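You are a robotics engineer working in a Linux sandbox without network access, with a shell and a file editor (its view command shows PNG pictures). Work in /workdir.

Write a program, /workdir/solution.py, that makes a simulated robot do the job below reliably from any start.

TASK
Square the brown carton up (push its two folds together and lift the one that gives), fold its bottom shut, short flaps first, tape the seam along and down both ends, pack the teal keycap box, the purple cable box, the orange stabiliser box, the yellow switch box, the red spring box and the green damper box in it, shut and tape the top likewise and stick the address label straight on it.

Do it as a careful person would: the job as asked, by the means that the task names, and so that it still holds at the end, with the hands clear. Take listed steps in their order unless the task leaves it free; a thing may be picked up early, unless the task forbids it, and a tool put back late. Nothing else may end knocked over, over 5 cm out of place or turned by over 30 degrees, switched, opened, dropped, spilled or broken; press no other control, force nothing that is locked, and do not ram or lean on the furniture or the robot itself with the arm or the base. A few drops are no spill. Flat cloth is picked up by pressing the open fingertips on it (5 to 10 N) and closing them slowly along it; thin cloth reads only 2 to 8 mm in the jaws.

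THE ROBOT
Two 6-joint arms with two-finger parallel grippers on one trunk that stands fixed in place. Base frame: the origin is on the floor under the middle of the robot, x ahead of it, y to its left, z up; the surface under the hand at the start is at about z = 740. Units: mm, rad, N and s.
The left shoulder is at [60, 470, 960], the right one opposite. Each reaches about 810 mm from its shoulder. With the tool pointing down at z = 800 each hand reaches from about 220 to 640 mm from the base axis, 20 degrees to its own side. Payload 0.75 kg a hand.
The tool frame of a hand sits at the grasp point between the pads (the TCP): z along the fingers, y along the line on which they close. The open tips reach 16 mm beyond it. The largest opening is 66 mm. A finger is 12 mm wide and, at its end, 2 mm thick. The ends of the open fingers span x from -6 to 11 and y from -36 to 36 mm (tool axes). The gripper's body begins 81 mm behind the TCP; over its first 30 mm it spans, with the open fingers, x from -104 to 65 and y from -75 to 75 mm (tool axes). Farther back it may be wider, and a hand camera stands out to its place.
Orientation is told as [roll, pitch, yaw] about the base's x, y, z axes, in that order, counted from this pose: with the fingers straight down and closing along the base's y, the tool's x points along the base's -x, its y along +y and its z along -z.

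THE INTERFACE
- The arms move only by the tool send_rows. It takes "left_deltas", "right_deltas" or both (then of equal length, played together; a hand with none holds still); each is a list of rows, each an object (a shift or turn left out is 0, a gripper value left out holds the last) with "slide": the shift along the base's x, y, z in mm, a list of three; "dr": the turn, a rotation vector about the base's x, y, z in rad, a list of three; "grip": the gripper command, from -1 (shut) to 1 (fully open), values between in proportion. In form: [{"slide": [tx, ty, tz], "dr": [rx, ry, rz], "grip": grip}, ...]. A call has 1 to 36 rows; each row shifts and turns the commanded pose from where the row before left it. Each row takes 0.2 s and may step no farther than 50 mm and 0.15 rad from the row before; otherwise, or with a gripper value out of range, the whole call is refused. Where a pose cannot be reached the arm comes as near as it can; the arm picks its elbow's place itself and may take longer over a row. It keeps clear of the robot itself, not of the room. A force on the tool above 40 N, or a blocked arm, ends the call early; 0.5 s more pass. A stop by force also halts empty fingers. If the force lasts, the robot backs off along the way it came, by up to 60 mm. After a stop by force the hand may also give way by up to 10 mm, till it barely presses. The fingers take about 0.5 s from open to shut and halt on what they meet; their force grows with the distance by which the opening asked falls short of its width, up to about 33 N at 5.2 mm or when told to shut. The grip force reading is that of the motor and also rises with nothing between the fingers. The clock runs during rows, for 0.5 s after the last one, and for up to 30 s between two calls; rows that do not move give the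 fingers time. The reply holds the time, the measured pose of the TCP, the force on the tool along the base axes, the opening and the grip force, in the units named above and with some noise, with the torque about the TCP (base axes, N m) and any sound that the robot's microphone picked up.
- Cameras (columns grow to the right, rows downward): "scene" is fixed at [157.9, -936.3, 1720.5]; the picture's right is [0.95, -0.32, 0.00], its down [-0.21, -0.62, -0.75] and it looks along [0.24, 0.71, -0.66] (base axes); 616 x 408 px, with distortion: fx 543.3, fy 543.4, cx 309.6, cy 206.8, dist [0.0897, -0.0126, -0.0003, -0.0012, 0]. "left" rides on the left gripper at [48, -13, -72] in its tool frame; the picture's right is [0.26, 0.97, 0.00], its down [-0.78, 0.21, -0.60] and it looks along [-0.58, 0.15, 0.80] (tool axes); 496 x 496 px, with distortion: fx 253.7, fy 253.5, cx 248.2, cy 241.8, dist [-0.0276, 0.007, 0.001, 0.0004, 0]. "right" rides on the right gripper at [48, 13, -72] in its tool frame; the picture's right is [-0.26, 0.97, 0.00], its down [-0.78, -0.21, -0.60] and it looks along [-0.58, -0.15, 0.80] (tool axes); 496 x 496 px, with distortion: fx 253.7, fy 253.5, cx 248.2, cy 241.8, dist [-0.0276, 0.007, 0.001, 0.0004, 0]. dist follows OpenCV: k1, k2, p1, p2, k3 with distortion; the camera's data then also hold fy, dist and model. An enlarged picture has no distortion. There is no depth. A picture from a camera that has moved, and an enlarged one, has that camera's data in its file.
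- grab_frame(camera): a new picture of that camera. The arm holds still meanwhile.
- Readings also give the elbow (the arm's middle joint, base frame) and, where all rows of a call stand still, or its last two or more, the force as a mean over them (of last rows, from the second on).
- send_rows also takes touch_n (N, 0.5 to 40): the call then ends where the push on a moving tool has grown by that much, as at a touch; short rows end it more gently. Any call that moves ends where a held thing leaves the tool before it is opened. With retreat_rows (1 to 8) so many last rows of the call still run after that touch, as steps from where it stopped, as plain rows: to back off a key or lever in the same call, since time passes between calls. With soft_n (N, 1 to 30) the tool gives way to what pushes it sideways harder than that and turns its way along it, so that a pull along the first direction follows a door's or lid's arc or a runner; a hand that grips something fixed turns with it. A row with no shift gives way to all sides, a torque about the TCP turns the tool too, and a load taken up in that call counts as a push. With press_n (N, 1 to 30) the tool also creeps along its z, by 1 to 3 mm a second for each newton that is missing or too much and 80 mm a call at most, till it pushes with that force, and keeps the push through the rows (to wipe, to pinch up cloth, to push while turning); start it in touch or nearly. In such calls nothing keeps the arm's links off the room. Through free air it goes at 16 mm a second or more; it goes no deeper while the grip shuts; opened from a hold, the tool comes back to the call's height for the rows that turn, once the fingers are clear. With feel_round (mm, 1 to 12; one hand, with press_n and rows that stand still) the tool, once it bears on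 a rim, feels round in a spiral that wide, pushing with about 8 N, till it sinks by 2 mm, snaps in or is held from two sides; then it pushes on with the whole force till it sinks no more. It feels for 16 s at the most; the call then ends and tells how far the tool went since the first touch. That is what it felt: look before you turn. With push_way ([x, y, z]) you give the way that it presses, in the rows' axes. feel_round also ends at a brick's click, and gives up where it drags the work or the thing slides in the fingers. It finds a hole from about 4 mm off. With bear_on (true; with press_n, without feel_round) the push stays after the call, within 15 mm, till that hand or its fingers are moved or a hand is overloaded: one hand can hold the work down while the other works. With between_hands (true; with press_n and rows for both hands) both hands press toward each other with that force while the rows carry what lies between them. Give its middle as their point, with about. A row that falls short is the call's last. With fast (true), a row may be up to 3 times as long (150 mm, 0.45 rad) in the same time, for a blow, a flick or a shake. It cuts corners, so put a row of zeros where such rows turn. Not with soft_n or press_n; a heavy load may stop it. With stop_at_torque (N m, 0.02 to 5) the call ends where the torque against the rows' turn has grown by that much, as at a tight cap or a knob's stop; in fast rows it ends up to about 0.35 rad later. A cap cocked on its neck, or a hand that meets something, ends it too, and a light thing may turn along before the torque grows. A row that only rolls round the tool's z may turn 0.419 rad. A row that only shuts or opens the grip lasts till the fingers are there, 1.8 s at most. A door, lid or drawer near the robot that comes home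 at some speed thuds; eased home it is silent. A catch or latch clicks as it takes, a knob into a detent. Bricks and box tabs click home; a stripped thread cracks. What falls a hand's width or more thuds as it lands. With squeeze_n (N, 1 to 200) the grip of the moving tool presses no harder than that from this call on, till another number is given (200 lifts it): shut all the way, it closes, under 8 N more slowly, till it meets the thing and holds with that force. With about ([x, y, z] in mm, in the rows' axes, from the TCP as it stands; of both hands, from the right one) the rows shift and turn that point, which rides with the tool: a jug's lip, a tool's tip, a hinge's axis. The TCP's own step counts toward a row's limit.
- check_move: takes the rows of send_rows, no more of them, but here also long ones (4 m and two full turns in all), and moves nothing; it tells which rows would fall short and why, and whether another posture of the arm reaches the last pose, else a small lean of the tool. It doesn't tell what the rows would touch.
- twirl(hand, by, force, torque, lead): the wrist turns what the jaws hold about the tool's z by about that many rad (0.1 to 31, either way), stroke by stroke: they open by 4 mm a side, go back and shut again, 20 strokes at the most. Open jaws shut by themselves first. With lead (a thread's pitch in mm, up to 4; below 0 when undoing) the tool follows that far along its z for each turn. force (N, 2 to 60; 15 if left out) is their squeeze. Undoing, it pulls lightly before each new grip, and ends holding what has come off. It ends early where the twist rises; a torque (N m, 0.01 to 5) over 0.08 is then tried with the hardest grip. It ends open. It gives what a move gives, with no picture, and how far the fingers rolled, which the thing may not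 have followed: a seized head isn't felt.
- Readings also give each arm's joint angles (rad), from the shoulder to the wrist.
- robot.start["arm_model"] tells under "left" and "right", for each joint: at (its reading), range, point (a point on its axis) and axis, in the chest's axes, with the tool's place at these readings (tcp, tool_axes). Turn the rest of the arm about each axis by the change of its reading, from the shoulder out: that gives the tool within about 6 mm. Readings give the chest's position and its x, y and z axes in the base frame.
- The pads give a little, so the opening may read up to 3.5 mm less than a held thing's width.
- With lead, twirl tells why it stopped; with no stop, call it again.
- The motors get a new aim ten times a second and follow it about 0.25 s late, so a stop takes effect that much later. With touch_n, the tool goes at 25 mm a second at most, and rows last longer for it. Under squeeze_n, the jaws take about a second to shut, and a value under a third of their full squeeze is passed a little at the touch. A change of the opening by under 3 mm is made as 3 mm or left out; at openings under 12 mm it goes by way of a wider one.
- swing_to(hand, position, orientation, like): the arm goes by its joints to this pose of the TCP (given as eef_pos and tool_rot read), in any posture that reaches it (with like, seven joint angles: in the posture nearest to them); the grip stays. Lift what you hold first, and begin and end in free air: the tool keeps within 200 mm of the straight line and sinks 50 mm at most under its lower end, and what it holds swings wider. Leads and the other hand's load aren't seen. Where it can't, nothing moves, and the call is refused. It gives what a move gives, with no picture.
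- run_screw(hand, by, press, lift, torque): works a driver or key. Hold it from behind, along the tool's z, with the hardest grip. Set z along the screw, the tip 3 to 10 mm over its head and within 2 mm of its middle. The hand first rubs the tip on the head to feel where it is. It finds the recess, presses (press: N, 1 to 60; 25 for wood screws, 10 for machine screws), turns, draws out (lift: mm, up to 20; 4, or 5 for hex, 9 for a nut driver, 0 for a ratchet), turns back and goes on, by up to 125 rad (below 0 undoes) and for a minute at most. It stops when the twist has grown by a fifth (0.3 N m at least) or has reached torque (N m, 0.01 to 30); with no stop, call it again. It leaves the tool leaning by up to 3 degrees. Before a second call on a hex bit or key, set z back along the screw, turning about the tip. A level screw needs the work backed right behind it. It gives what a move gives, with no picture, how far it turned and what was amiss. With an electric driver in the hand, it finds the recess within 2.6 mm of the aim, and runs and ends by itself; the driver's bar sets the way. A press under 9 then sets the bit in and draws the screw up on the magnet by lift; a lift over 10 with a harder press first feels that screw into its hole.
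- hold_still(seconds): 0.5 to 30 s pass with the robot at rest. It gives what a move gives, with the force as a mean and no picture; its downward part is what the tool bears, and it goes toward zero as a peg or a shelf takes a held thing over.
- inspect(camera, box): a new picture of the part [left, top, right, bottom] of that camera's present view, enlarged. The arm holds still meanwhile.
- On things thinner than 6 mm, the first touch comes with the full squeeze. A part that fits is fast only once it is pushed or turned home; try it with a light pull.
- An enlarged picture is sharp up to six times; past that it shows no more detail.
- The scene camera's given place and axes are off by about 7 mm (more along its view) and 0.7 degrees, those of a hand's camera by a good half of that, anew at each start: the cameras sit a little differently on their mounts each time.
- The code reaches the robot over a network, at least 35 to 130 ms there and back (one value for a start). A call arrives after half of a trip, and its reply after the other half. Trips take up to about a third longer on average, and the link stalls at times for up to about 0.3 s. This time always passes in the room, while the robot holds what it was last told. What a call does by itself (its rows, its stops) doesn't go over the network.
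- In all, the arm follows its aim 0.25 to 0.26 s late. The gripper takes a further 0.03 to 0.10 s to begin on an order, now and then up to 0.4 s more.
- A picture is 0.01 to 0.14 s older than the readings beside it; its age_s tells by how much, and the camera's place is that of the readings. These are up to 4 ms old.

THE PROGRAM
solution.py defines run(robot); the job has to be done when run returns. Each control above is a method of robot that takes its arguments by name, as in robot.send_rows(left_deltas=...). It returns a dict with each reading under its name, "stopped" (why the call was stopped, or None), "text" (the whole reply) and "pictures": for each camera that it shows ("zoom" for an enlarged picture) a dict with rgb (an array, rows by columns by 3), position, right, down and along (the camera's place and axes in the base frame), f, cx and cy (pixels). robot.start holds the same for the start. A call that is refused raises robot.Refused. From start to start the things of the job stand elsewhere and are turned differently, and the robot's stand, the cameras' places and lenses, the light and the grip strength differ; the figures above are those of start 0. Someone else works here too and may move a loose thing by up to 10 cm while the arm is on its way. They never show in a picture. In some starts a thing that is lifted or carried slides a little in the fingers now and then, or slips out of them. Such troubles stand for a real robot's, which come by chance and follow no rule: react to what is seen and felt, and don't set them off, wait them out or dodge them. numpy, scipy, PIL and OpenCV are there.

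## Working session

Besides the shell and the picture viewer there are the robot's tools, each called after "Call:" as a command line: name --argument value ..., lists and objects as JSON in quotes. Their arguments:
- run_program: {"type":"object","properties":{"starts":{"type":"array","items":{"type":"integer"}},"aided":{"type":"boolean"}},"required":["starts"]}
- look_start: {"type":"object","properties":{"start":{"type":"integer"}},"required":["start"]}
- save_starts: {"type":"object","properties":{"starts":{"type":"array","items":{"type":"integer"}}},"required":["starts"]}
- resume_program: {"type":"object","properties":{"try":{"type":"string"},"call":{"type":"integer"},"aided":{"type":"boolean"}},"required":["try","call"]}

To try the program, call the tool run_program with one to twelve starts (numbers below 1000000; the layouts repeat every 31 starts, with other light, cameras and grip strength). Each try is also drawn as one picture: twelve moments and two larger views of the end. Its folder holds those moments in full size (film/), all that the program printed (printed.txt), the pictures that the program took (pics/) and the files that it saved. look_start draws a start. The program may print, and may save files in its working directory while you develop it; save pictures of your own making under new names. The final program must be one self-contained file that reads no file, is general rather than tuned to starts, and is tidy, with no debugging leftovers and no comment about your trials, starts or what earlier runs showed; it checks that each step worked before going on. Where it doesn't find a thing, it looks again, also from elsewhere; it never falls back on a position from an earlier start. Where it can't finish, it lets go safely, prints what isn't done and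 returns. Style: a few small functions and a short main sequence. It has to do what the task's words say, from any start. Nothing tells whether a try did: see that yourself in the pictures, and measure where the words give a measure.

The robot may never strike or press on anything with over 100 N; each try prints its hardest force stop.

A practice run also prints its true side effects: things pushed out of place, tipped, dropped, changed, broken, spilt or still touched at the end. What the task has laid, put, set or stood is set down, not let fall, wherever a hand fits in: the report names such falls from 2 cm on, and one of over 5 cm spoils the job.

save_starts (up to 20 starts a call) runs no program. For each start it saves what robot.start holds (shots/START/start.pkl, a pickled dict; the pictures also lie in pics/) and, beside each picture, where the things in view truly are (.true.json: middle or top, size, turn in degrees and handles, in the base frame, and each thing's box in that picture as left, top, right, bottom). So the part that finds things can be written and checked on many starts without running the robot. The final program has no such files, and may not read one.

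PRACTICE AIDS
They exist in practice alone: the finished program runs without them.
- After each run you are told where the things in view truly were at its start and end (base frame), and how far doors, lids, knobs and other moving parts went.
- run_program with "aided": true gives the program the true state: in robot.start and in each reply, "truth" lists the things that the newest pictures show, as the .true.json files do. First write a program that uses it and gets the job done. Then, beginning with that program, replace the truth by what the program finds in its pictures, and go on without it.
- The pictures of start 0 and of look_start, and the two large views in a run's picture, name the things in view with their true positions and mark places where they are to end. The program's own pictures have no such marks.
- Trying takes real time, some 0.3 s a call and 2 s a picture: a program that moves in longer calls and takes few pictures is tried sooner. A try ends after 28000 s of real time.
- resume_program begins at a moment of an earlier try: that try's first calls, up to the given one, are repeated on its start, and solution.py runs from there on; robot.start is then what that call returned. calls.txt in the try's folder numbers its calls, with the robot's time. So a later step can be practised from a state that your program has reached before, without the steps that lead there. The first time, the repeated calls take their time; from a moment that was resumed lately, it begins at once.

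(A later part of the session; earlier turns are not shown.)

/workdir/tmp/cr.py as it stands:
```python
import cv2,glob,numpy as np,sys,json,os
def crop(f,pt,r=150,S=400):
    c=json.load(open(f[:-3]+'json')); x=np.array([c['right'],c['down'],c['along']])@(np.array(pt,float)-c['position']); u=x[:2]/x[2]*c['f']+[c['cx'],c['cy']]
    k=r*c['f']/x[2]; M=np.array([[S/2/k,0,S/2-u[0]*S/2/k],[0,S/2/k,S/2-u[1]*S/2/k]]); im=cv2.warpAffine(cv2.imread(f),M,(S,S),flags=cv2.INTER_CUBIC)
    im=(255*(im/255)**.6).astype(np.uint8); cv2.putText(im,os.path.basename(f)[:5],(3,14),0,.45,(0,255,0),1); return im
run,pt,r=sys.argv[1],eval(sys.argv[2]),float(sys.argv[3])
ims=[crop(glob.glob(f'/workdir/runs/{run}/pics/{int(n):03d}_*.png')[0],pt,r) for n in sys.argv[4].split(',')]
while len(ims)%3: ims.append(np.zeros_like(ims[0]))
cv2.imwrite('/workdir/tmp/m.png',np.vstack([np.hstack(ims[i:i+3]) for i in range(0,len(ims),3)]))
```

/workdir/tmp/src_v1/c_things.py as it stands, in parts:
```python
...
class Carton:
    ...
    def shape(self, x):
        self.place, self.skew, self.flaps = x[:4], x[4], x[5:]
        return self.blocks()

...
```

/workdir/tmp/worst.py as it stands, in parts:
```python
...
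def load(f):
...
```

Call:
run_program --starts '[311,313,318,320,322,324,331,333,336,339]'

```text
start 311: the program ran to its end; ended at 1083 s after 438 calls; force stops 0; side effects: none; picture: runs/117_start311/film.png
truly, at the start (base frame, mm): brown carton middle [421.0, 91.0, 742.0], turned -88.0 degrees; teal keycap box middle [371.0, 348.0, 758.0], turned 3.0 degrees; brown carton inside top [379.0, 89.0, 823.0], turned -88.0 degrees; purple cable box middle [623.0, 325.0, 758.0], turned 100.0 degrees; orange stabiliser box middle [435.0, 433.0, 758.0], turned 8.0 degrees; yellow switch box middle [473.0, 295.0, 758.0], turned 80.0 degrees; red spring box middle [538.0, 450.0, 758.0], turned -35.0 degrees; green damper box middle [685.0, 430.0, 758.0], turned 128.0 degrees; address label middle [460.0, -418.0, 815.0], turned -95.0 degrees; brown carton front bottom flap middle [332.0, 88.0, 742.0], turned to 0.0 degrees (shut 90.0, open 0.0); brown carton left bottom flap middle [335.0, 123.0, 748.0], turned to 0.0 degrees (shut 90.0, open 0.0); brown carton back bottom flap middle [337.0, -72.0, 751.0], turned to 0.0 degrees (shut 90.0, open 0.0); brown carton left wall middle [420.0, 126.0, 748.0], turned to 2.0 degrees (shut 90.0, open 0.0); brown carton back wall middle [426.0, -69.0, 751.0], turned to 178.0 degrees (shut 90.0, open 0.0); brown carton front top flap middle [510.0, 93.0, 742.0], turned to 0.0 degrees (shut 90.0, open 0.0); brown carton left top flap middle [505.0, 128.0, 748.0], turned to 0.0 degrees (shut 90.0, open 0.0)
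truly, at the end (base frame, mm): brown carton middle [326.0, -56.0, 790.0], turned 159.0 degrees; address label middle [361.0, -21.0, 840.0], turned -111.0 degrees; label feeder middle [486.0, -420.0, 777.0], turned -95.0 degrees
truly, parts that move: brown carton front bottom flap turns from 90 (shut) to 0 (open) degrees: 0 at the start, -1.5 to 90.3 on the way, 90 at the end; brown carton left bottom flap turns from 90 (shut) to 0 (open) degrees: 0 at the start, -2.3 to 148.8 on the way, 89.7 at the end; brown carton back bottom flap turns from 90 (shut) to 0 (open) degrees: 0 at the start, -1.2 to 90.3 on the way, 90 at the end; brown carton left wall turns from 90 (shut) to 0 (open) degrees: 2 at the start, 2 to 100 on the way, 89 at the end; brown carton back wall turns from 90 (shut) to 0 (open) degrees: 178 at the start, 45 to 178 on the way, 91 at the end; brown carton front top flap turns from 90 (shut) to 0 (open) degrees: 0 at the start, -97 to 90.3 on the way, 90.2 at the end; brown carton left top flap turns from 90 (shut) to 0 (open) degrees: 0 at the start, -0.2 to 100 on the way, 89.9 at the end; brown carton back top flap turns from 90 (shut) to 0 (open) degrees: 0 at the start, -97.6 to 90.3 on the way, 90.1 at the end
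Mishap: the teal thing is gone
Mishap: the fingers missed the flap
The carton is packed, taped and labelled.

start 313: the program ran to its end; ended at 1037 s after 416 calls; force stops 0; side effects: none; picture: runs/117_start313/film.png
truly, at the start (base frame, mm): brown carton middle [316.0, 54.0, 742.0], turned -65.0 degrees; teal keycap box middle [408.0, 425.0, 758.0], turned -162.0 degrees; brown carton inside top [278.0, 35.0, 823.0], turned -65.0 degrees; purple cable box middle [499.0, 286.0, 758.0], turned -112.0 degrees; orange stabiliser box middle [507.0, 156.0, 758.0], turned -99.0 degrees; yellow switch box middle [325.0, 333.0, 758.0], turned 9.0 degrees; red spring box middle [408.0, 296.0, 758.0], turned 49.0 degrees; green damper box middle [526.0, 429.0, 758.0], turned 120.0 degrees; address label middle [477.0, -401.0, 815.0], turned -92.0 degrees; brown carton back wall middle [385.0, -91.0, 751.0], turned to 178.0 degrees (shut 90.0, open 0.0); brown carton back bottom flap middle [305.0, -129.0, 751.0], turned to 0.0 degrees (shut 90.0, open 0.0); brown carton back top flap middle [465.0, -53.0, 751.0], turned to 0.0 degrees (shut 90.0, open 0.0); brown carton left wall middle [301.0, 85.0, 748.0], turned to 2.0 degrees (shut 90.0, open 0.0); brown carton front bottom flap middle [236.0, 15.0, 742.0], turned to 0.0 degrees (shut 90.0, open 0.0); brown carton front top flap middle [397.0, 92.0, 742.0], turned to 0.0 degrees (shut 90.0, open 0.0); brown carton left bottom flap middle [225.0, 49.0, 748.0], turned to 0.0 degrees (shut 90.0, open 0.0)
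truly, at the end (base frame, mm): brown carton middle [340.0, -47.0, 790.0], turned 158.0 degrees; address label middle [374.0, -15.0, 840.0], turned -113.0 degrees; label feeder middle [503.0, -402.0, 777.0], turned -92.0 degrees; blue tape gun middle [428.0, -267.0, 769.0], turned 10.0 degrees
truly, parts that move: brown carton back wall turns from 90 (shut) to 0 (open) degrees: 178 at the start, 45 to 178 on the way, 92.4 at the end; brown carton back bottom flap turns from 90 (shut) to 0 (open) degrees: 0 at the start, -1.9 to 90.3 on the way, 90 at the end; brown carton back top flap turns from 90 (shut) to 0 (open) degrees: 0 at the start, -95.1 to 90.3 on the way, 90.1 at the end; brown carton left wall turns from 90 (shut) to 0 (open) degrees: 2 at the start, 2 to 97.1 on the way, 87.6 at the end; brown carton front bottom flap turns from 90 (shut) to 0 (open) degrees: 0 at the start, 0 to 90.3 on the way, 90 at the end; brown carton front top flap turns from 90 (shut) to 0 (open) degrees: 0 at the start, -100.7 to 90.3 on the way, 90.2 at the end; brown carton left bottom flap turns from 90 (shut) to 0 (open) degrees: 0 at the start, 0 to 149 on the way, 89.7 at the end; brown carton left top flap turns from 90 (shut) to 0 (open) degrees: 0 at the start, 0 to 100 on the way, 89.9 at the end
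The carton is packed, taped and labelled.

start 318: the program ran to its end; ended at 1005 s after 388 calls; force stops 0; side effects: none; picture: runs/117_start318/film.png
truly, at the start (base frame, mm): brown carton middle [426.0, 190.0, 742.0], turned -90.0 degrees; teal keycap box middle [313.0, 396.0, 758.0], turned -30.0 degrees; brown carton inside top [384.0, 190.0, 823.0], turned -90.0 degrees; purple cable box middle [451.0, 360.0, 758.0], turned -8.0 degrees; orange stabiliser box middle [613.0, 308.0, 758.0], turned 139.0 degrees; yellow switch box middle [372.0, 592.0, 758.0], turned -4.0 degrees; red spring box middle [633.0, 441.0, 758.0], turned 116.0 degrees; green damper box middle [489.0, 517.0, 758.0], turned -58.0 degrees; address label middle [511.0, -300.0, 815.0], turned -90.0 degrees; brown carton back bottom flap middle [337.0, 30.0, 751.0], turned to 0.0 degrees (shut 90.0, open 0.0); brown carton back wall middle [426.0, 30.0, 751.0], turned to 178.0 degrees (shut 90.0, open 0.0); brown carton front bottom flap middle [337.0, 190.0, 742.0], turned to 0.0 degrees (shut 90.0, open 0.0); brown carton left bottom flap middle [341.0, 225.0, 748.0], turned to 0.0 degrees (shut 90.0, open 0.0); brown carton back top flap middle [515.0, 30.0, 751.0], turned to 0.0 degrees (shut 90.0, open 0.0); brown carton left wall middle [426.0, 225.0, 748.0], turned to 2.0 degrees (shut 90.0, open 0.0); blue tape gun middle [445.0, -171.0, 769.0], turned 10.0 degrees
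truly, at the end (base frame, mm): brown carton middle [349.0, -57.0, 790.0], turned 157.0 degrees; address label middle [384.0, -26.0, 840.0], turned -112.0 degrees; label feeder middle [538.0, -299.0, 777.0], turned -91.0 degrees
truly, parts that move: brown carton back bottom flap turns from 90 (shut) to 0 (open) degrees: 0 at the start, -2.4 to 90.3 on the way, 90 at the end; brown carton back wall turns from 90 (shut) to 0 (open) degrees: 178 at the start, 45 to 178 on the way, 92.4 at the end; brown carton front bottom flap turns from 90 (shut) to 0 (open) degrees: 0 at the start, 0 to 90.3 on the way, 90 at the end; brown carton left bottom flap turns from 90 (shut) to 0 (open) degrees: 0 at the start, 0 to 149.2 on the way, 89.7 at the end; brown carton back top flap turns from 90 (shut) to 0 (open) degrees: 0 at the start, -100.9 to 90.3 on the way, 90 at the end; brown carton left wall turns from 90 (shut) to 0 (open) degrees: 2 at the start, 2 to 96.2 on the way, 87.6 at the end; brown carton left top flap turns from 90 (shut) to 0 (open) degrees: 0 at the start, -1 to 99.9 on the way, 89.9 at the end; brown carton front top flap turns from 90 (shut) to 0 (open) degrees: 0 at the start, -96.2 to 90.3 on the way, 90.2 at the end
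Mishap: the teal thing has been moved
Mishap: the teal thing has been moved
The carton is packed, taped and labelled.

start 320: the program ran to its end; ended at 987 s after 387 calls; force stops 0; side effects: none; picture: runs/117_start320/film.png
truly, at the start (base frame, mm): brown carton middle [391.0, 120.0, 742.0], turned -80.0 degrees; teal keycap box middle [426.0, 497.0, 758.0], turned 143.0 degrees; brown carton inside top [350.0, 113.0, 823.0], turned -80.0 degrees; purple cable box middle [454.0, 362.0, 758.0], turned 29.0 degrees; orange stabiliser box middle [613.0, 200.0, 758.0], turned -87.0 degrees; yellow switch box middle [637.0, 325.0, 758.0], turned 108.0 degrees; red spring box middle [322.0, 490.0, 758.0], turned -46.0 degrees; green damper box middle [348.0, 299.0, 758.0], turned 107.0 degrees; address label middle [623.0, -355.0, 815.0], turned -95.0 degrees; brown carton back bottom flap middle [331.0, -53.0, 751.0], turned to 0.0 degrees (shut 90.0, open 0.0); brown carton front bottom flap middle [304.0, 105.0, 742.0], turned to 0.0 degrees (shut 90.0, open 0.0); brown carton back wall middle [419.0, -37.0, 751.0], turned to 178.0 degrees (shut 90.0, open 0.0); brown carton left bottom flap middle [302.0, 140.0, 748.0], turned to 0.0 degrees (shut 90.0, open 0.0); brown carton left wall middle [385.0, 155.0, 748.0], turned to 2.0 degrees (shut 90.0, open 0.0); brown carton back top flap middle [506.0, -22.0, 751.0], turned to 0.0 degrees (shut 90.0, open 0.0); brown carton front top flap middle [479.0, 136.0, 742.0], turned to 0.0 degrees (shut 90.0, open 0.0)
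truly, at the end (base frame, mm): brown carton middle [340.0, -58.0, 790.0], turned 154.0 degrees; address label middle [384.0, -29.0, 840.0], turned -116.0 degrees
truly, parts that move: brown carton back bottom flap turns from 90 (shut) to 0 (open) degrees: 0 at the start, -1.9 to 90.3 on the way, 90 at the end; brown carton front bottom flap turns from 90 (shut) to 0 (open) degrees: 0 at the start, 0 to 90.3 on the way, 90 at the end; brown carton back wall turns from 90 (shut) to 0 (open) degrees: 178 at the start, 45 to 178 on the way, 92.2 at the end; brown carton left bottom flap turns from 90 (shut) to 0 (open) degrees: 0 at the start, 0 to 149.4 on the way, 89.7 at the end; brown carton left wall turns from 90 (shut) to 0 (open) degrees: 2 at the start, 2 to 96.8 on the way, 87.8 at the end; brown carton back top flap turns from 90 (shut) to 0 (open) degrees: 0 at the start, -95.4 to 90.3 on the way, 90.1 at the end; brown carton front top flap turns from 90 (shut) to 0 (open) degrees: 0 at the start, -99.8 to 90.3 on the way, 90.2 at the end; brown carton left top flap turns from 90 (shut) to 0 (open) degrees: 0 at the start, -1.9 to 100.1 on the way, 89.9 at the end
The carton is packed, taped and labelled.

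start 322: the program ran to its end; ended at 1033 s after 407 calls; force stops 0; side effects: none; picture: runs/117_start322/film.png
truly, at the start (base frame, mm): teal keycap box middle [346.0, 283.0, 758.0], turned -144.0 degrees; brown carton inside top [512.0, 113.0, 823.0], turned -163.0 degrees; purple cable box middle [615.0, 509.0, 758.0], turned -100.0 degrees; orange stabiliser box middle [439.0, 274.0, 758.0], turned -85.0 degrees; yellow switch box middle [345.0, 422.0, 758.0], turned -5.0 degrees; red spring box middle [653.0, 287.0, 758.0], turned 126.0 degrees; green damper box middle [501.0, 374.0, 758.0], turned -115.0 degrees; address label middle [633.0, -397.0, 815.0], turned -82.0 degrees; brown carton right wall middle [338.0, 15.0, 745.0], turned to 2.0 degrees (shut 90.0, open 0.0); brown carton right top flap middle [363.0, -66.0, 745.0], turned to -0.0 degrees (shut 90.0, open 0.0); brown carton back wall middle [372.0, 25.0, 751.0], turned to 178.0 degrees (shut 90.0, open 0.0); brown carton back top flap middle [398.0, -59.0, 751.0], turned to 0.0 degrees (shut 90.0, open 0.0); brown carton right bottom flap middle [313.0, 96.0, 745.0], turned to -0.0 degrees (shut 90.0, open 0.0); brown carton back bottom flap middle [345.0, 110.0, 751.0], turned to 0.0 degrees (shut 90.0, open 0.0); blue tape gun middle [474.0, -210.0, 769.0], turned 4.0 degrees; brown carton front top flap middle [551.0, -12.0, 742.0], turned to 0.0 degrees (shut 90.0, open 0.0)
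truly, at the end (base frame, mm): brown carton middle [334.0, -49.0, 790.0], turned 155.0 degrees; address label middle [374.0, -23.0, 840.0], turned -115.0 degrees
truly, parts that move: brown carton right wall turns from 90 (shut) to 0 (open) degrees: 2 at the start, 2 to 135 on the way, 87.6 at the end; brown carton right top flap turns from 90 (shut) to 0 (open) degrees: -0 at the start, -0.1 to 148.8 on the way, 89.9 at the end; brown carton back wall turns from 90 (shut) to 0 (open) degrees: 178 at the start, 45 to 178 on the way, 92.4 at the end; brown carton back top flap turns from 90 (shut) to 0 (open) degrees: 0 at the start, -98 to 90.3 on the way, 90.1 at the end; brown carton right bottom flap turns from 90 (shut) to 0 (open) degrees: -0 at the start, -0 to 149.6 on the way, 89.8 at the end; brown carton back bottom flap turns from 90 (shut) to 0 (open) degrees: 0 at the start, -2.4 to 90.3 on the way, 90 at the end; brown carton front top flap turns from 90 (shut) to 0 (open) degrees: 0 at the start, -99 to 90.3 on the way, 90.2 at the end; brown carton front bottom flap turns from 90 (shut) to 0 (open) degrees: 0 at the start, 0 to 90.3 on the way, 90 at the end
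The carton is packed, taped and labelled.

start 324: the program ran to its end; ended at 1079 s after 420 calls; force stops 0; side effects: none; picture: runs/117_start324/film.png
truly, at the start (base frame, mm): brown carton middle [374.0, 60.0, 742.0], turned -65.0 degrees; teal keycap box middle [383.0, 344.0, 758.0], turned -88.0 degrees; brown carton inside top [336.0, 43.0, 823.0], turned -65.0 degrees; purple cable box middle [320.0, 235.0, 758.0], turned -17.0 degrees; orange stabiliser box middle [576.0, 87.0, 758.0], turned 33.0 degrees; yellow switch box middle [627.0, 394.0, 758.0], turned 146.0 degrees; red spring box middle [517.0, 306.0, 758.0], turned -78.0 degrees; green damper box middle [537.0, 219.0, 758.0], turned 156.0 degrees; address label middle [487.0, -462.0, 815.0], turned -100.0 degrees; brown carton front bottom flap middle [294.0, 23.0, 742.0], turned to 0.0 degrees (shut 90.0, open 0.0); brown carton left bottom flap middle [282.0, 57.0, 748.0], turned to 0.0 degrees (shut 90.0, open 0.0); brown carton back bottom flap middle [361.0, -122.0, 751.0], turned to 0.0 degrees (shut 90.0, open 0.0); brown carton left wall middle [360.0, 92.0, 748.0], turned to 2.0 degrees (shut 90.0, open 0.0); brown carton back wall middle [441.0, -85.0, 751.0], turned to 178.0 degrees (shut 90.0, open 0.0); brown carton left top flap middle [437.0, 128.0, 748.0], turned to 0.0 degrees (shut 90.0, open 0.0); brown carton front top flap middle [455.0, 98.0, 742.0], turned to 0.0 degrees (shut 90.0, open 0.0)
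truly, at the end (base frame, mm): brown carton middle [352.0, -50.0, 790.0], turned 159.0 degrees; address label middle [388.0, -16.0, 840.0], turned -111.0 degrees; label feeder middle [513.0, -467.0, 777.0], turned -100.0 degrees; blue tape gun middle [453.0, -308.0, 769.0], turned 8.0 degrees
truly, parts that move: brown carton front bottom flap turns from 90 (shut) to 0 (open) degrees: 0 at the start, 0 to 90.3 on the way, 90 at the end; brown carton left bottom flap turns from 90 (shut) to 0 (open) degrees: 0 at the start, 0 to 148.9 on the way, 89.7 at the end; brown carton back bottom flap turns from 90 (shut) to 0 (open) degrees: 0 at the start, -2 to 90.3 on the way, 90 at the end; brown carton left wall turns from 90 (shut) to 0 (open) degrees: 2 at the start, 2 to 96.6 on the way, 87.6 at the end; brown carton back wall turns from 90 (shut) to 0 (open) degrees: 178 at the start, 45 to 178 on the way, 92.4 at the end; brown carton left top flap turns from 90 (shut) to 0 (open) degrees: 0 at the start, -1.8 to 100 on the way, 89.9 at the end; brown carton front top flap turns from 90 (shut) to 0 (open) degrees: 0 at the start, -96.2 to 90.3 on the way, 90.2 at the end; brown carton back top flap turns from 90 (shut) to 0 (open) degrees: 0 at the start, -96.6 to 90.3 on the way, 90.1 at the end
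The carton is packed, taped and labelled.

start 331: the program ran to its end; ended at 993 s after 377 calls; force stops 0; side effects: none; picture: runs/117_start331/film.png
truly, at the start (base frame, mm): brown carton middle [431.0, 34.0, 742.0], turned -114.0 degrees; teal keycap box middle [334.0, 281.0, 758.0], turned -134.0 degrees; brown carton inside top [392.0, 51.0, 823.0], turned -114.0 degrees; purple cable box middle [583.0, 243.0, 758.0], turned 82.0 degrees; orange stabiliser box middle [474.0, 230.0, 758.0], turned -111.0 degrees; yellow switch box middle [364.0, 417.0, 758.0], turned -176.0 degrees; red spring box middle [509.0, 340.0, 758.0], turned -77.0 degrees; green damper box middle [444.0, 418.0, 758.0], turned -8.0 degrees; address label middle [602.0, -470.0, 815.0], turned -95.0 degrees; brown carton back bottom flap middle [285.0, -77.0, 751.0], turned to 0.0 degrees (shut 90.0, open 0.0); brown carton back wall middle [367.0, -112.0, 751.0], turned to 178.0 degrees (shut 90.0, open 0.0); brown carton front bottom flap middle [350.0, 70.0, 742.0], turned to 0.0 degrees (shut 90.0, open 0.0); brown carton left bottom flap middle [367.0, 100.0, 748.0], turned to 0.0 degrees (shut 90.0, open 0.0); brown carton left wall middle [445.0, 66.0, 748.0], turned to 2.0 degrees (shut 90.0, open 0.0); brown carton back top flap middle [448.0, -148.0, 751.0], turned to 0.0 degrees (shut 90.0, open 0.0); brown carton front top flap middle [512.0, -2.0, 742.0], turned to 0.0 degrees (shut 90.0, open 0.0)
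truly, at the end (base frame, mm): brown carton middle [351.0, -57.0, 790.0], turned 157.0 degrees; address label middle [389.0, -25.0, 840.0], turned -113.0 degrees; blue tape gun middle [459.0, -305.0, 769.0], turned 3.0 degrees
truly, parts that move: brown carton back bottom flap turns from 90 (shut) to 0 (open) degrees: 0 at the start, -2 to 90.3 on the way, 90 at the end; brown carton back wall turns from 90 (shut) to 0 (open) degrees: 178 at the start, 45 to 178 on the way, 92.4 at the end; brown carton front bottom flap turns from 90 (shut) to 0 (open) degrees: 0 at the start, 0 to 90.3 on the way, 90 at the end; brown carton left bottom flap turns from 90 (shut) to 0 (open) degrees: 0 at the start, 0 to 149 on the way, 89.7 at the end; brown carton left wall turns from 90 (shut) to 0 (open) degrees: 2 at the start, 2 to 97.2 on the way, 87.6 at the end; brown carton back top flap turns from 90 (shut) to 0 (open) degrees: 0 at the start, -98.4 to 90.3 on the way, 90.1 at the end; brown carton front top flap turns from 90 (shut) to 0 (open) degrees: 0 at the start, -94.1 to 90.3 on the way, 90.3 at the end; brown carton left top flap turns from 90 (shut) to 0 (open) degrees: 0 at the start, -1.7 to 100 on the way, 90 at the end
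The carton is packed, taped and labelled.

start 333: the program ran to its end; ended at 1032 s after 404 calls; force stops 0; side effects: none; picture: runs/117_start333/film.png
truly, at the start (base frame, mm): brown carton middle [426.0, -10.0, 742.0], turned -90.0 degrees; teal keycap box middle [313.0, 174.0, 758.0], turned -122.0 degrees; brown carton inside top [384.0, -10.0, 823.0], turned -90.0 degrees; purple cable box middle [418.0, 181.0, 758.0], turned -74.0 degrees; orange stabiliser box middle [619.0, 166.0, 758.0], turned -114.0 degrees; yellow switch box middle [301.0, 293.0, 758.0], turned -151.0 degrees; red spring box middle [616.0, 268.0, 758.0], turned 78.0 degrees; green damper box middle [442.0, 358.0, 758.0], turned -78.0 degrees; address label middle [511.0, -500.0, 815.0], turned -90.0 degrees; brown carton back bottom flap middle [337.0, -170.0, 751.0], turned to 0.0 degrees (shut 90.0, open 0.0); brown carton front bottom flap middle [337.0, -10.0, 742.0], turned to 0.0 degrees (shut 90.0, open 0.0); brown carton left bottom flap middle [341.0, 25.0, 748.0], turned to 0.0 degrees (shut 90.0, open 0.0); brown carton back wall middle [426.0, -170.0, 751.0], turned to 178.0 degrees (shut 90.0, open 0.0); brown carton right bottom flap middle [341.0, -205.0, 745.0], turned to -0.0 degrees (shut 90.0, open 0.0); brown carton left wall middle [426.0, 25.0, 748.0], turned to 2.0 degrees (shut 90.0, open 0.0); brown carton right wall middle [426.0, -205.0, 745.0], turned to 2.0 degrees (shut 90.0, open 0.0)
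truly, at the end (base frame, mm): brown carton middle [335.0, -41.0, 790.0], turned 157.0 degrees; address label middle [376.0, -14.0, 840.0], turned -113.0 degrees; blue tape gun middle [441.0, -373.0, 769.0], turned 0.0 degrees; label feeder middle [537.0, -500.0, 777.0], turned -90.0 degrees
truly, parts that move: brown carton back bottom flap turns from 90 (shut) to 0 (open) degrees: 0 at the start, -2 to 90.3 on the way, 90 at the end; brown carton front bottom flap turns from 90 (shut) to 0 (open) degrees: 0 at the start, 0 to 90.3 on the way, 90 at the end; brown carton left bottom flap turns from 90 (shut) to 0 (open) degrees: 0 at the start, 0 to 149.2 on the way, 89.7 at the end; brown carton back wall turns from 90 (shut) to 0 (open) degrees: 178 at the start, 45 to 178 on the way, 92.4 at the end; brown carton right bottom flap turns from 90 (shut) to 0 (open) degrees: -0 at the start, -0 to 149.3 on the way, 89.7 at the end; brown carton left wall turns from 90 (shut) to 0 (open) degrees: 2 at the start, 2 to 96.7 on the way, 87.6 at the end; brown carton right wall turns from 90 (shut) to 0 (open) degrees: 2 at the start, 2 to 135 on the way, 87.6 at the end; brown carton back top flap turns from 90 (shut) to 0 (open) degrees: 0 at the start, -97.4 to 90.3 on the way, 90.1 at the end
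The carton is packed, taped and labelled.

start 336: the program ran to its end; ended at 1018 s after 402 calls; force stops 0; side effects: none; picture: runs/117_start336/film.png
truly, at the start (base frame, mm): brown carton middle [394.0, 87.0, 742.0], turned -78.0 degrees; teal keycap box middle [316.0, 281.0, 758.0], turned -75.0 degrees; brown carton inside top [352.0, 78.0, 823.0], turned -78.0 degrees; purple cable box middle [439.0, 335.0, 758.0], turned -88.0 degrees; orange stabiliser box middle [558.0, 277.0, 758.0], turned 45.0 degrees; yellow switch box middle [316.0, 409.0, 758.0], turned 178.0 degrees; red spring box middle [456.0, 442.0, 758.0], turned -121.0 degrees; green damper box middle [587.0, 424.0, 758.0], turned 1.0 degrees; address label middle [448.0, -440.0, 815.0], turned -87.0 degrees; brown carton front bottom flap middle [307.0, 68.0, 742.0], turned to 0.0 degrees (shut 90.0, open 0.0); brown carton left bottom flap middle [303.0, 103.0, 748.0], turned to 0.0 degrees (shut 90.0, open 0.0); brown carton back bottom flap middle [341.0, -88.0, 751.0], turned to 0.0 degrees (shut 90.0, open 0.0); brown carton left wall middle [386.0, 121.0, 748.0], turned to 2.0 degrees (shut 90.0, open 0.0); brown carton right bottom flap middle [352.0, -122.0, 745.0], turned to -0.0 degrees (shut 90.0, open 0.0); brown carton back wall middle [428.0, -69.0, 751.0], turned to 178.0 degrees (shut 90.0, open 0.0); brown carton front top flap middle [480.0, 106.0, 742.0], turned to 0.0 degrees (shut 90.0, open 0.0)
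truly, at the end (base frame, mm): brown carton middle [334.0, -49.0, 790.0], turned 158.0 degrees; address label middle [369.0, -16.0, 840.0], turned -111.0 degrees; label feeder middle [474.0, -439.0, 777.0], turned -87.0 degrees; blue tape gun middle [450.0, -261.0, 769.0], turned -28.0 degrees
truly, parts that move: brown carton front bottom flap turns from 90 (shut) to 0 (open) degrees: 0 at the start, -1.3 to 90.3 on the way, 90 at the end; brown carton left bottom flap turns from 90 (shut) to 0 (open) degrees: 0 at the start, 0 to 149.4 on the way, 89.7 at the end; brown carton back bottom flap turns from 90 (shut) to 0 (open) degrees: 0 at the start, -2.3 to 90.3 on the way, 90 at the end; brown carton left wall turns from 90 (shut) to 0 (open) degrees: 2 at the start, 2 to 96.7 on the way, 87.6 at the end; brown carton right bottom flap turns from 90 (shut) to 0 (open) degrees: -0 at the start, -0.1 to 149.5 on the way, 89.7 at the end; brown carton back wall turns from 90 (shut) to 0 (open) degrees: 178 at the start, 45 to 178 on the way, 92.4 at the end; brown carton front top flap turns from 90 (shut) to 0 (open) degrees: 0 at the start, -97.3 to 90.3 on the way, 90.2 at the end; brown carton left top flap turns from 90 (shut) to 0 (open) degrees: 0 at the start, -1.1 to 100 on the way, 89.9 at the end
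Mishap: the gun thing has been moved
The carton is packed, taped and labelled.

start 339: the program ran to its end; ended at 1016 s after 392 calls; force stops 0; side effects: none; picture: runs/117_start339/film.png
truly, at the start (base frame, mm): brown carton middle [417.0, 164.0, 742.0], turned -88.0 degrees; teal keycap box middle [453.0, 374.0, 758.0], turned -58.0 degrees; brown carton inside top [375.0, 162.0, 823.0], turned -88.0 degrees; purple cable box middle [614.0, 188.0, 758.0], turned 121.0 degrees; orange stabiliser box middle [614.0, 335.0, 758.0], turned 142.0 degrees; yellow switch box middle [363.0, 510.0, 758.0], turned -84.0 degrees; red spring box middle [484.0, 520.0, 758.0], turned -13.0 degrees; green damper box middle [618.0, 456.0, 758.0], turned 47.0 degrees; address label middle [449.0, -389.0, 815.0], turned -89.0 degrees; brown carton back bottom flap middle [333.0, 1.0, 751.0], turned to 0.0 degrees (shut 90.0, open 0.0); brown carton back wall middle [422.0, 4.0, 751.0], turned to 178.0 degrees (shut 90.0, open 0.0); brown carton front bottom flap middle [328.0, 161.0, 742.0], turned to 0.0 degrees (shut 90.0, open 0.0); brown carton left bottom flap middle [331.0, 196.0, 748.0], turned to 0.0 degrees (shut 90.0, open 0.0); brown carton back top flap middle [511.0, 6.0, 751.0], turned to 0.0 degrees (shut 90.0, open 0.0); brown carton left wall middle [416.0, 199.0, 748.0], turned to 2.0 degrees (shut 90.0, open 0.0); brown carton front top flap middle [506.0, 166.0, 742.0], turned to 0.0 degrees (shut 90.0, open 0.0)
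truly, at the end (base frame, mm): brown carton middle [337.0, -46.0, 790.0], turned 156.0 degrees; address label middle [376.0, -17.0, 840.0], turned -114.0 degrees; label feeder middle [475.0, -388.0, 777.0], turned -89.0 degrees; blue tape gun middle [439.0, -237.0, 769.0], turned -19.0 degrees
truly, parts that move: brown carton back bottom flap turns from 90 (shut) to 0 (open) degrees: 0 at the start, -2.2 to 90.3 on the way, 90 at the end; brown carton back wall turns from 90 (shut) to 0 (open) degrees: 178 at the start, 45 to 178 on the way, 92.3 at the end; brown carton front bottom flap turns from 90 (shut) to 0 (open) degrees: 0 at the start, 0 to 90.3 on the way, 90 at the end; brown carton left bottom flap turns from 90 (shut) to 0 (open) degrees: 0 at the start, 0 to 149.5 on the way, 89.7 at the end; brown carton back top flap turns from 90 (shut) to 0 (open) degrees: 0 at the start, -98.6 to 90.3 on the way, 90.1 at the end; brown carton left wall turns from 90 (shut) to 0 (open) degrees: 2 at the start, 2 to 95.8 on the way, 87.7 at the end; brown carton front top flap turns from 90 (shut) to 0 (open) degrees: 0 at the start, -97.4 to 90.3 on the way, 90.2 at the end; brown carton left top flap turns from 90 (shut) to 0 (open) degrees: 0 at the start, 0 to 99.9 on the way, 89.9 at the end
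Mishap: the orange thing has been moved
The carton is packed, taped and labelled.
```

```bash
cd /workdir; python3 tmp/ver.py 117_start311 117_start313 117_start318 117_start320 117_start322; cp tmp/m.png tmp/m1.png; python3 tmp/ver.py 117_start324 117_start331 117_start333 117_start336 117_start339; cp tmp/m.png tmp/m2.png; ls runs/117_start311/film
```

```text
00_0s.png
01_55s.png
02_80s.png
03_121s.png
04_184s.png
05_266s.png
06_335s.png
07_470s.png
08_652s.png
09_862s.png
10_959s.png
11_1083s.png
```

View /workdir/tmp/m1.png

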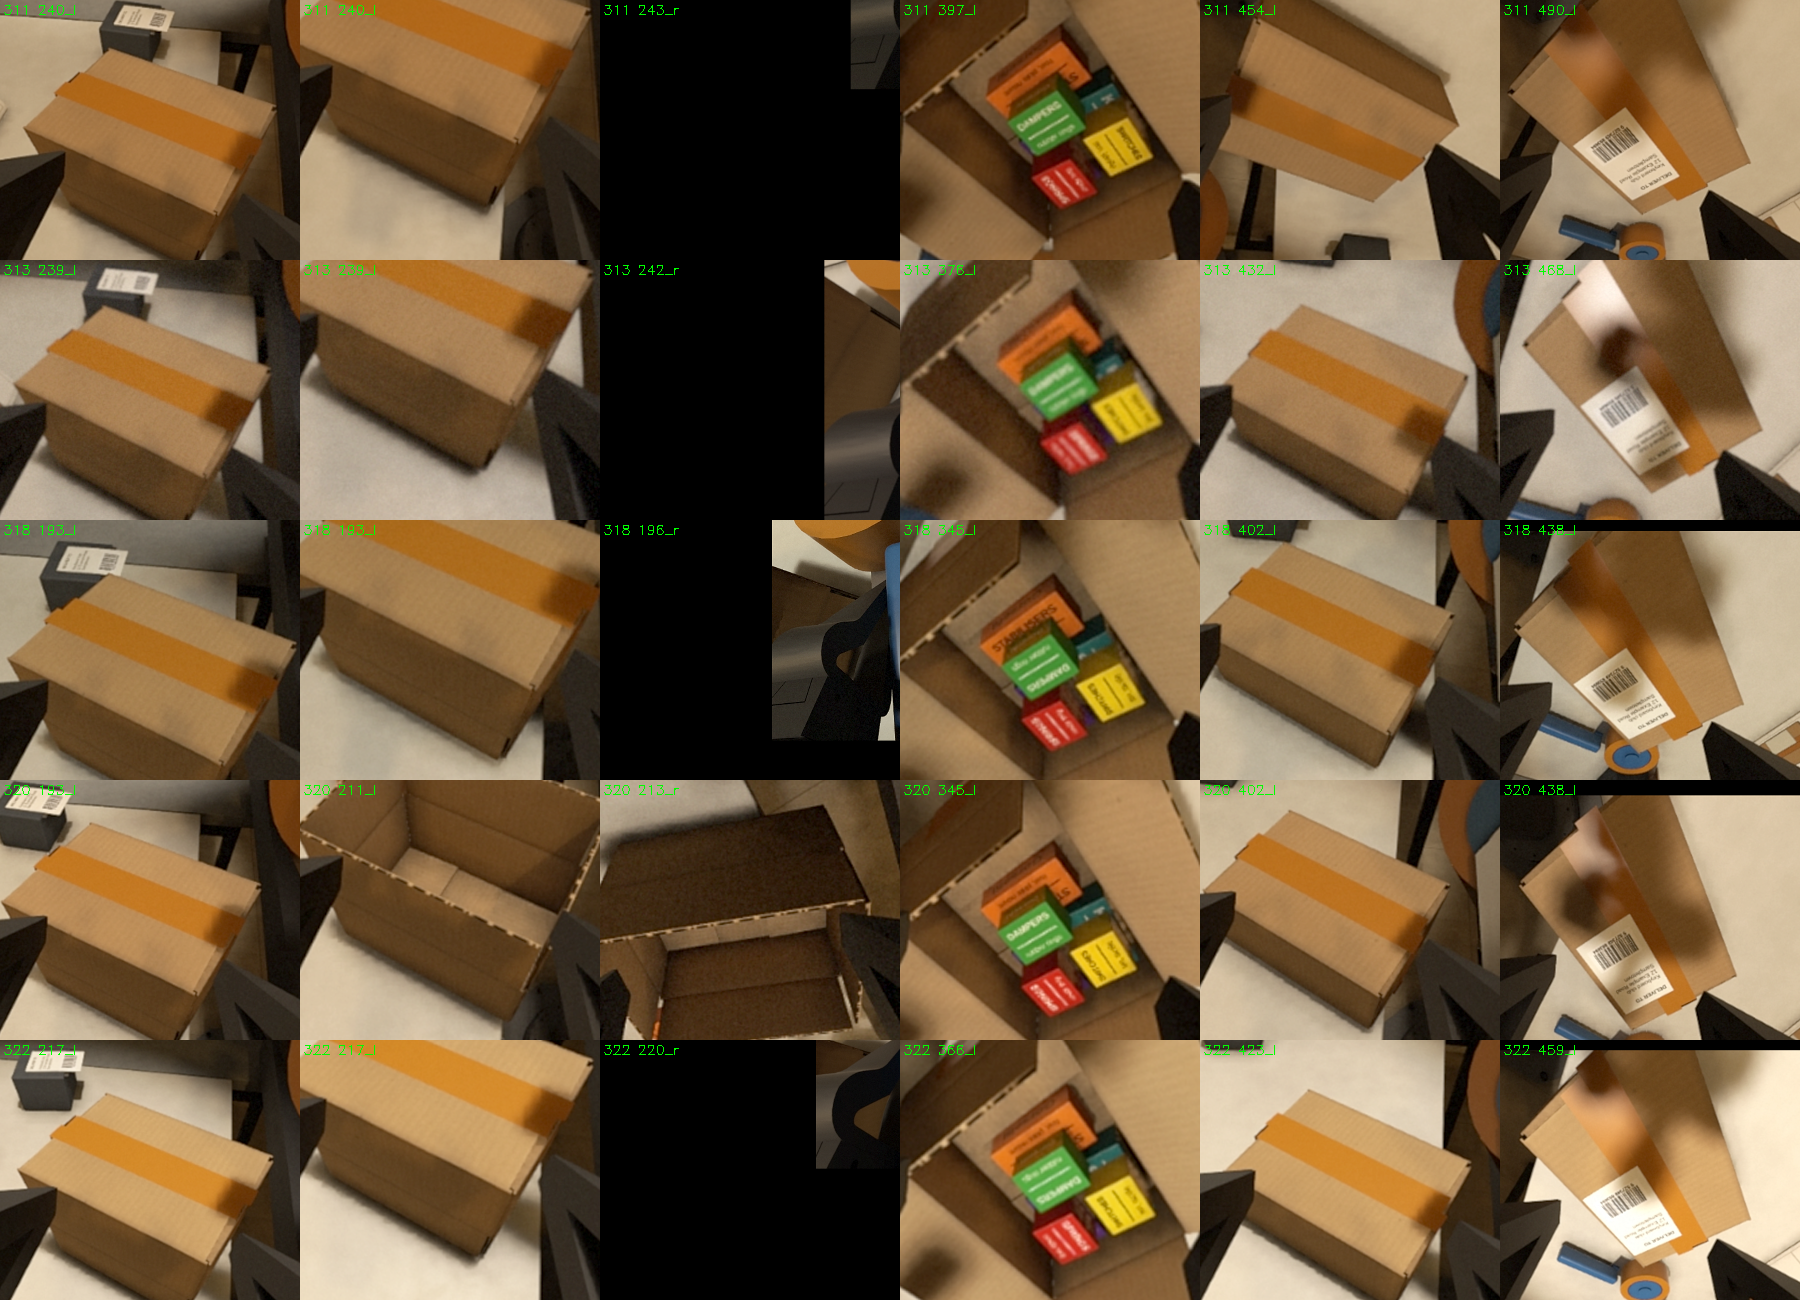

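View /workdir/tmp/m2.png

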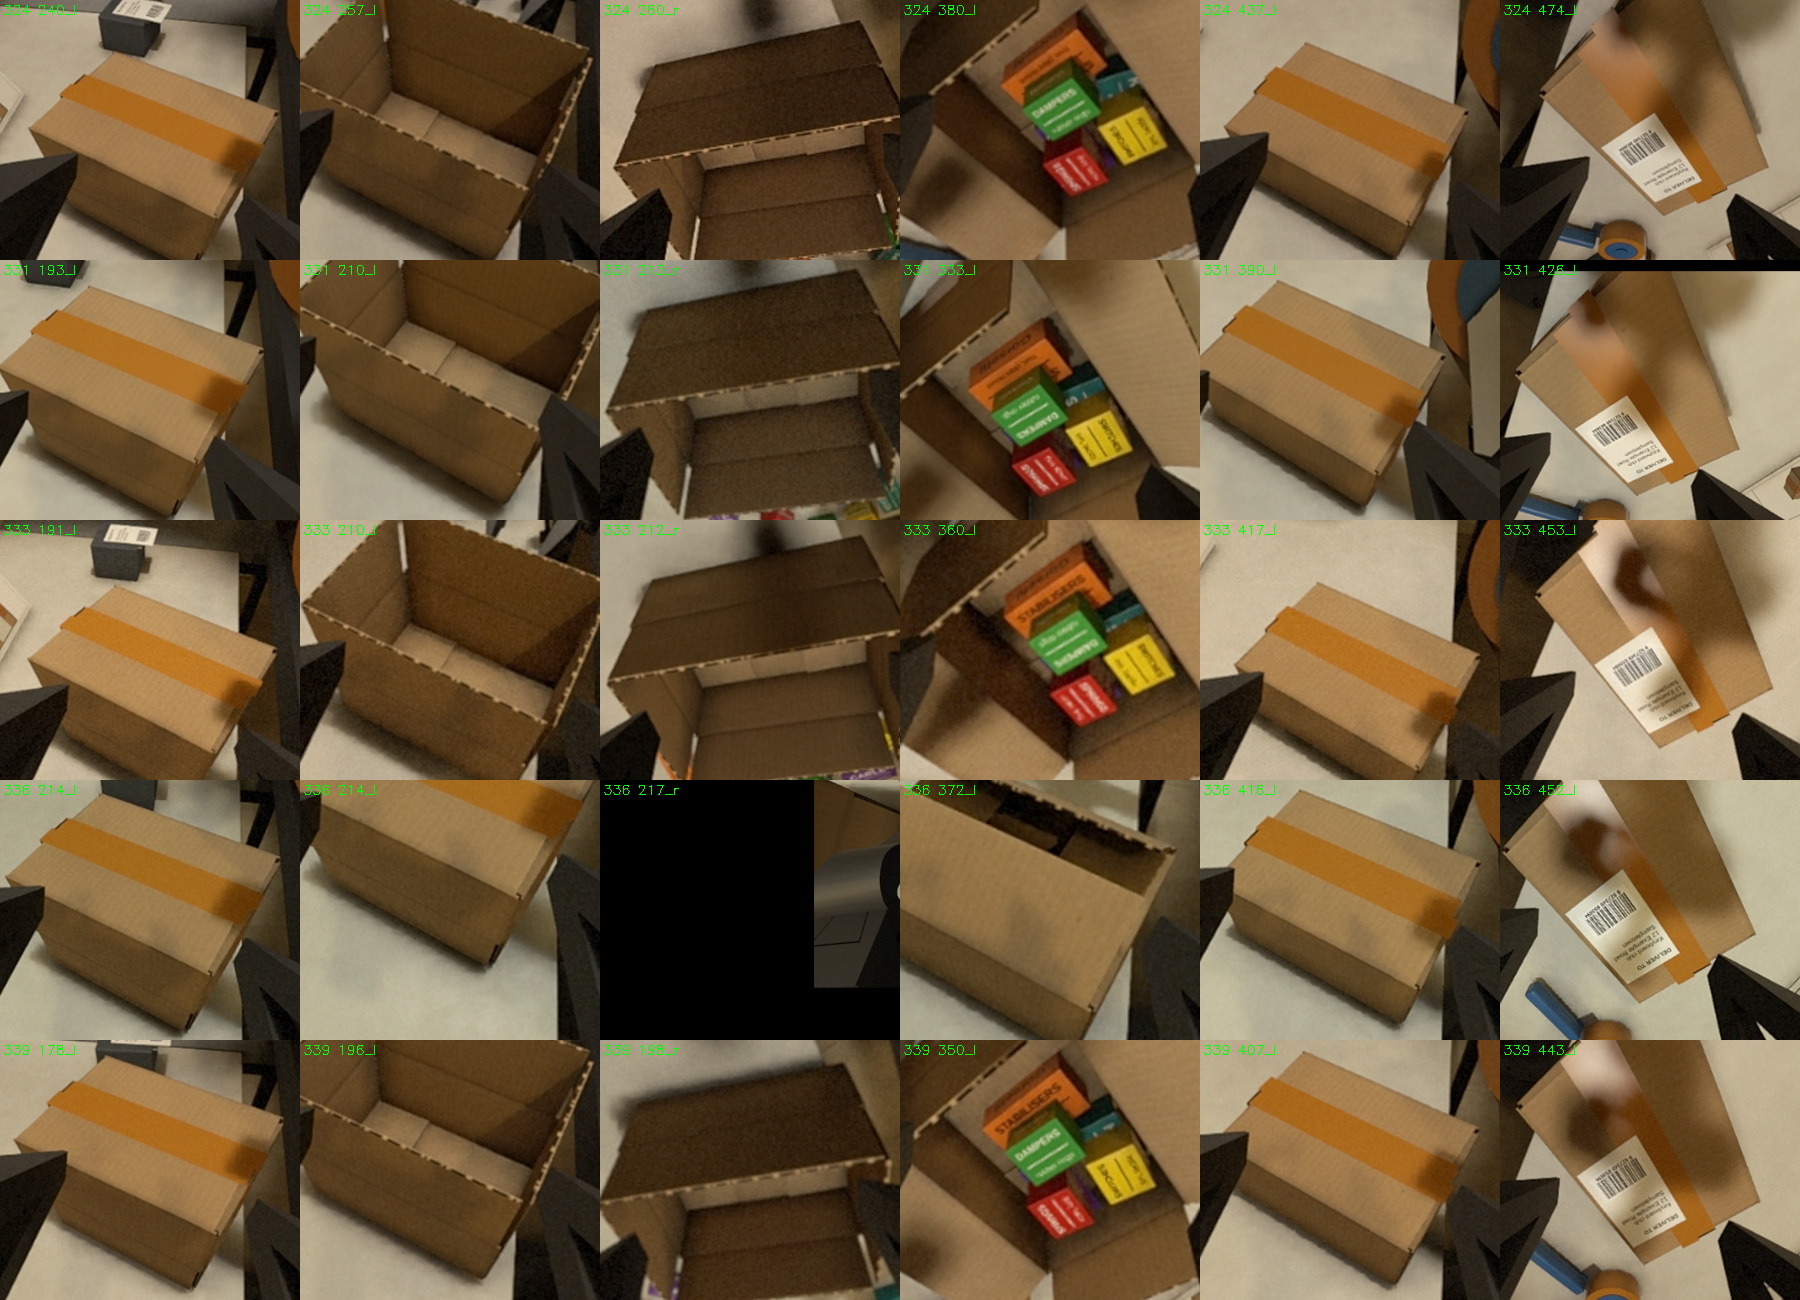

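```bash
cd /workdir; ls runs/117_start336/pics/*.png | xargs -n1 basename | sed -n '60,90p' | tr '\n' ' '; python3 - <<'E'
import cv2,glob,json,numpy as np,os
ims=[]
for s in (311,313,318,320,322,324,331,333,336,339):
    d=f'/workdir/runs/117_start{s}/'; c=json.load(open(d+'pics/000_scene.json')); fs=sorted(glob.glob(d+'film/*.png')); im=cv2.imread(fs[-1])
    x=np.array([c['right'],c['down'],c['along']])@(np.array([364,20,790.])-c['position']); u=(x[:2]/x[2]*c['f']+[c['cx'],c['cy']])*im.shape[1]/616; k=175*c['f']/x[2]*im.shape[1]/616; S=360
    M=np.array([[S/2/k,0,S/2-u[0]*S/2/k],[0,S/2/k,S/2-u[1]*S/2/k]]); o=cv2.warpAffine(im,M,(S,S),flags=cv2.INTER_CUBIC); o=(255*(o/255)**.55).astype(np.uint8); cv2.putText(o,str(s),(3,14),0,.5,(0,255,0),1); ims.append(o)
cv2.imwrite('/workdir/tmp/m2.png',np.vstack([np.hstack(ims[:5]),np.hstack(ims[5:])]))
E
```

```text
268_left.png 274_right.png 277_left.png 284_left.png 286_left.png 292_right.png 294_left.png 300_left.png 302_left.png 309_right.png 312_left.png 318_left.png 320_left.png 327_right.png 329_left.png 336_left.png 338_left.png 344_right.png 347_left.png 353_left.png 355_right.png 372_left.png 374_right.png 376_right.png 378_left.png 380_right.png 382_right.png 384_right.png 389_right.png 391_left.png 397_right.png 
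```

View /workdir/tmp/m2.png

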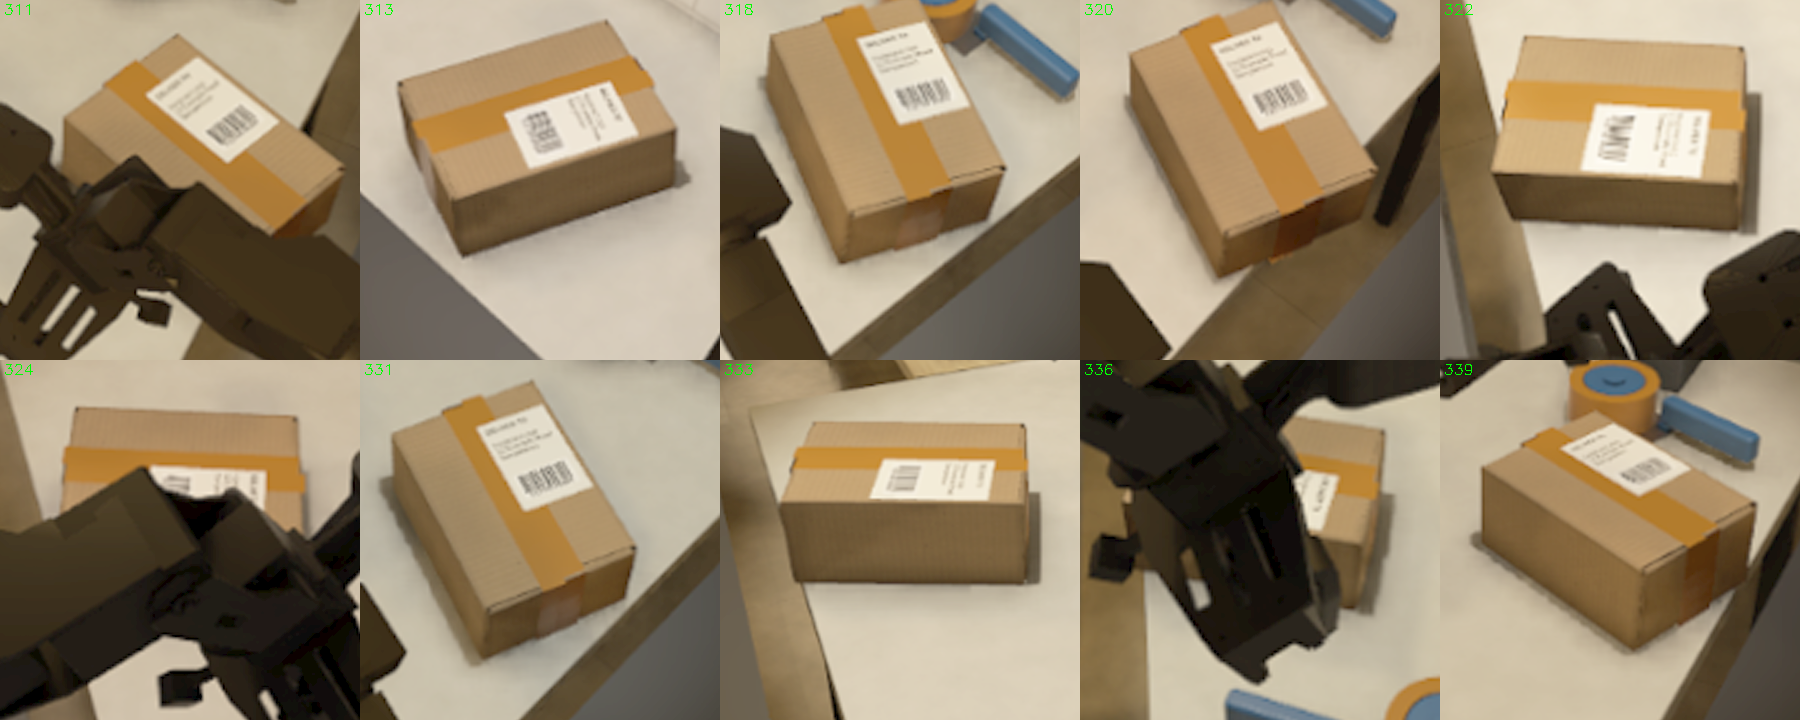

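```bash
cd /workdir; python3 tmp/cr.py 117_start336 "(364,26,800)" 130 309,344,353; cmp solution.py old/built_117.py && echo same
```

```text
same
```

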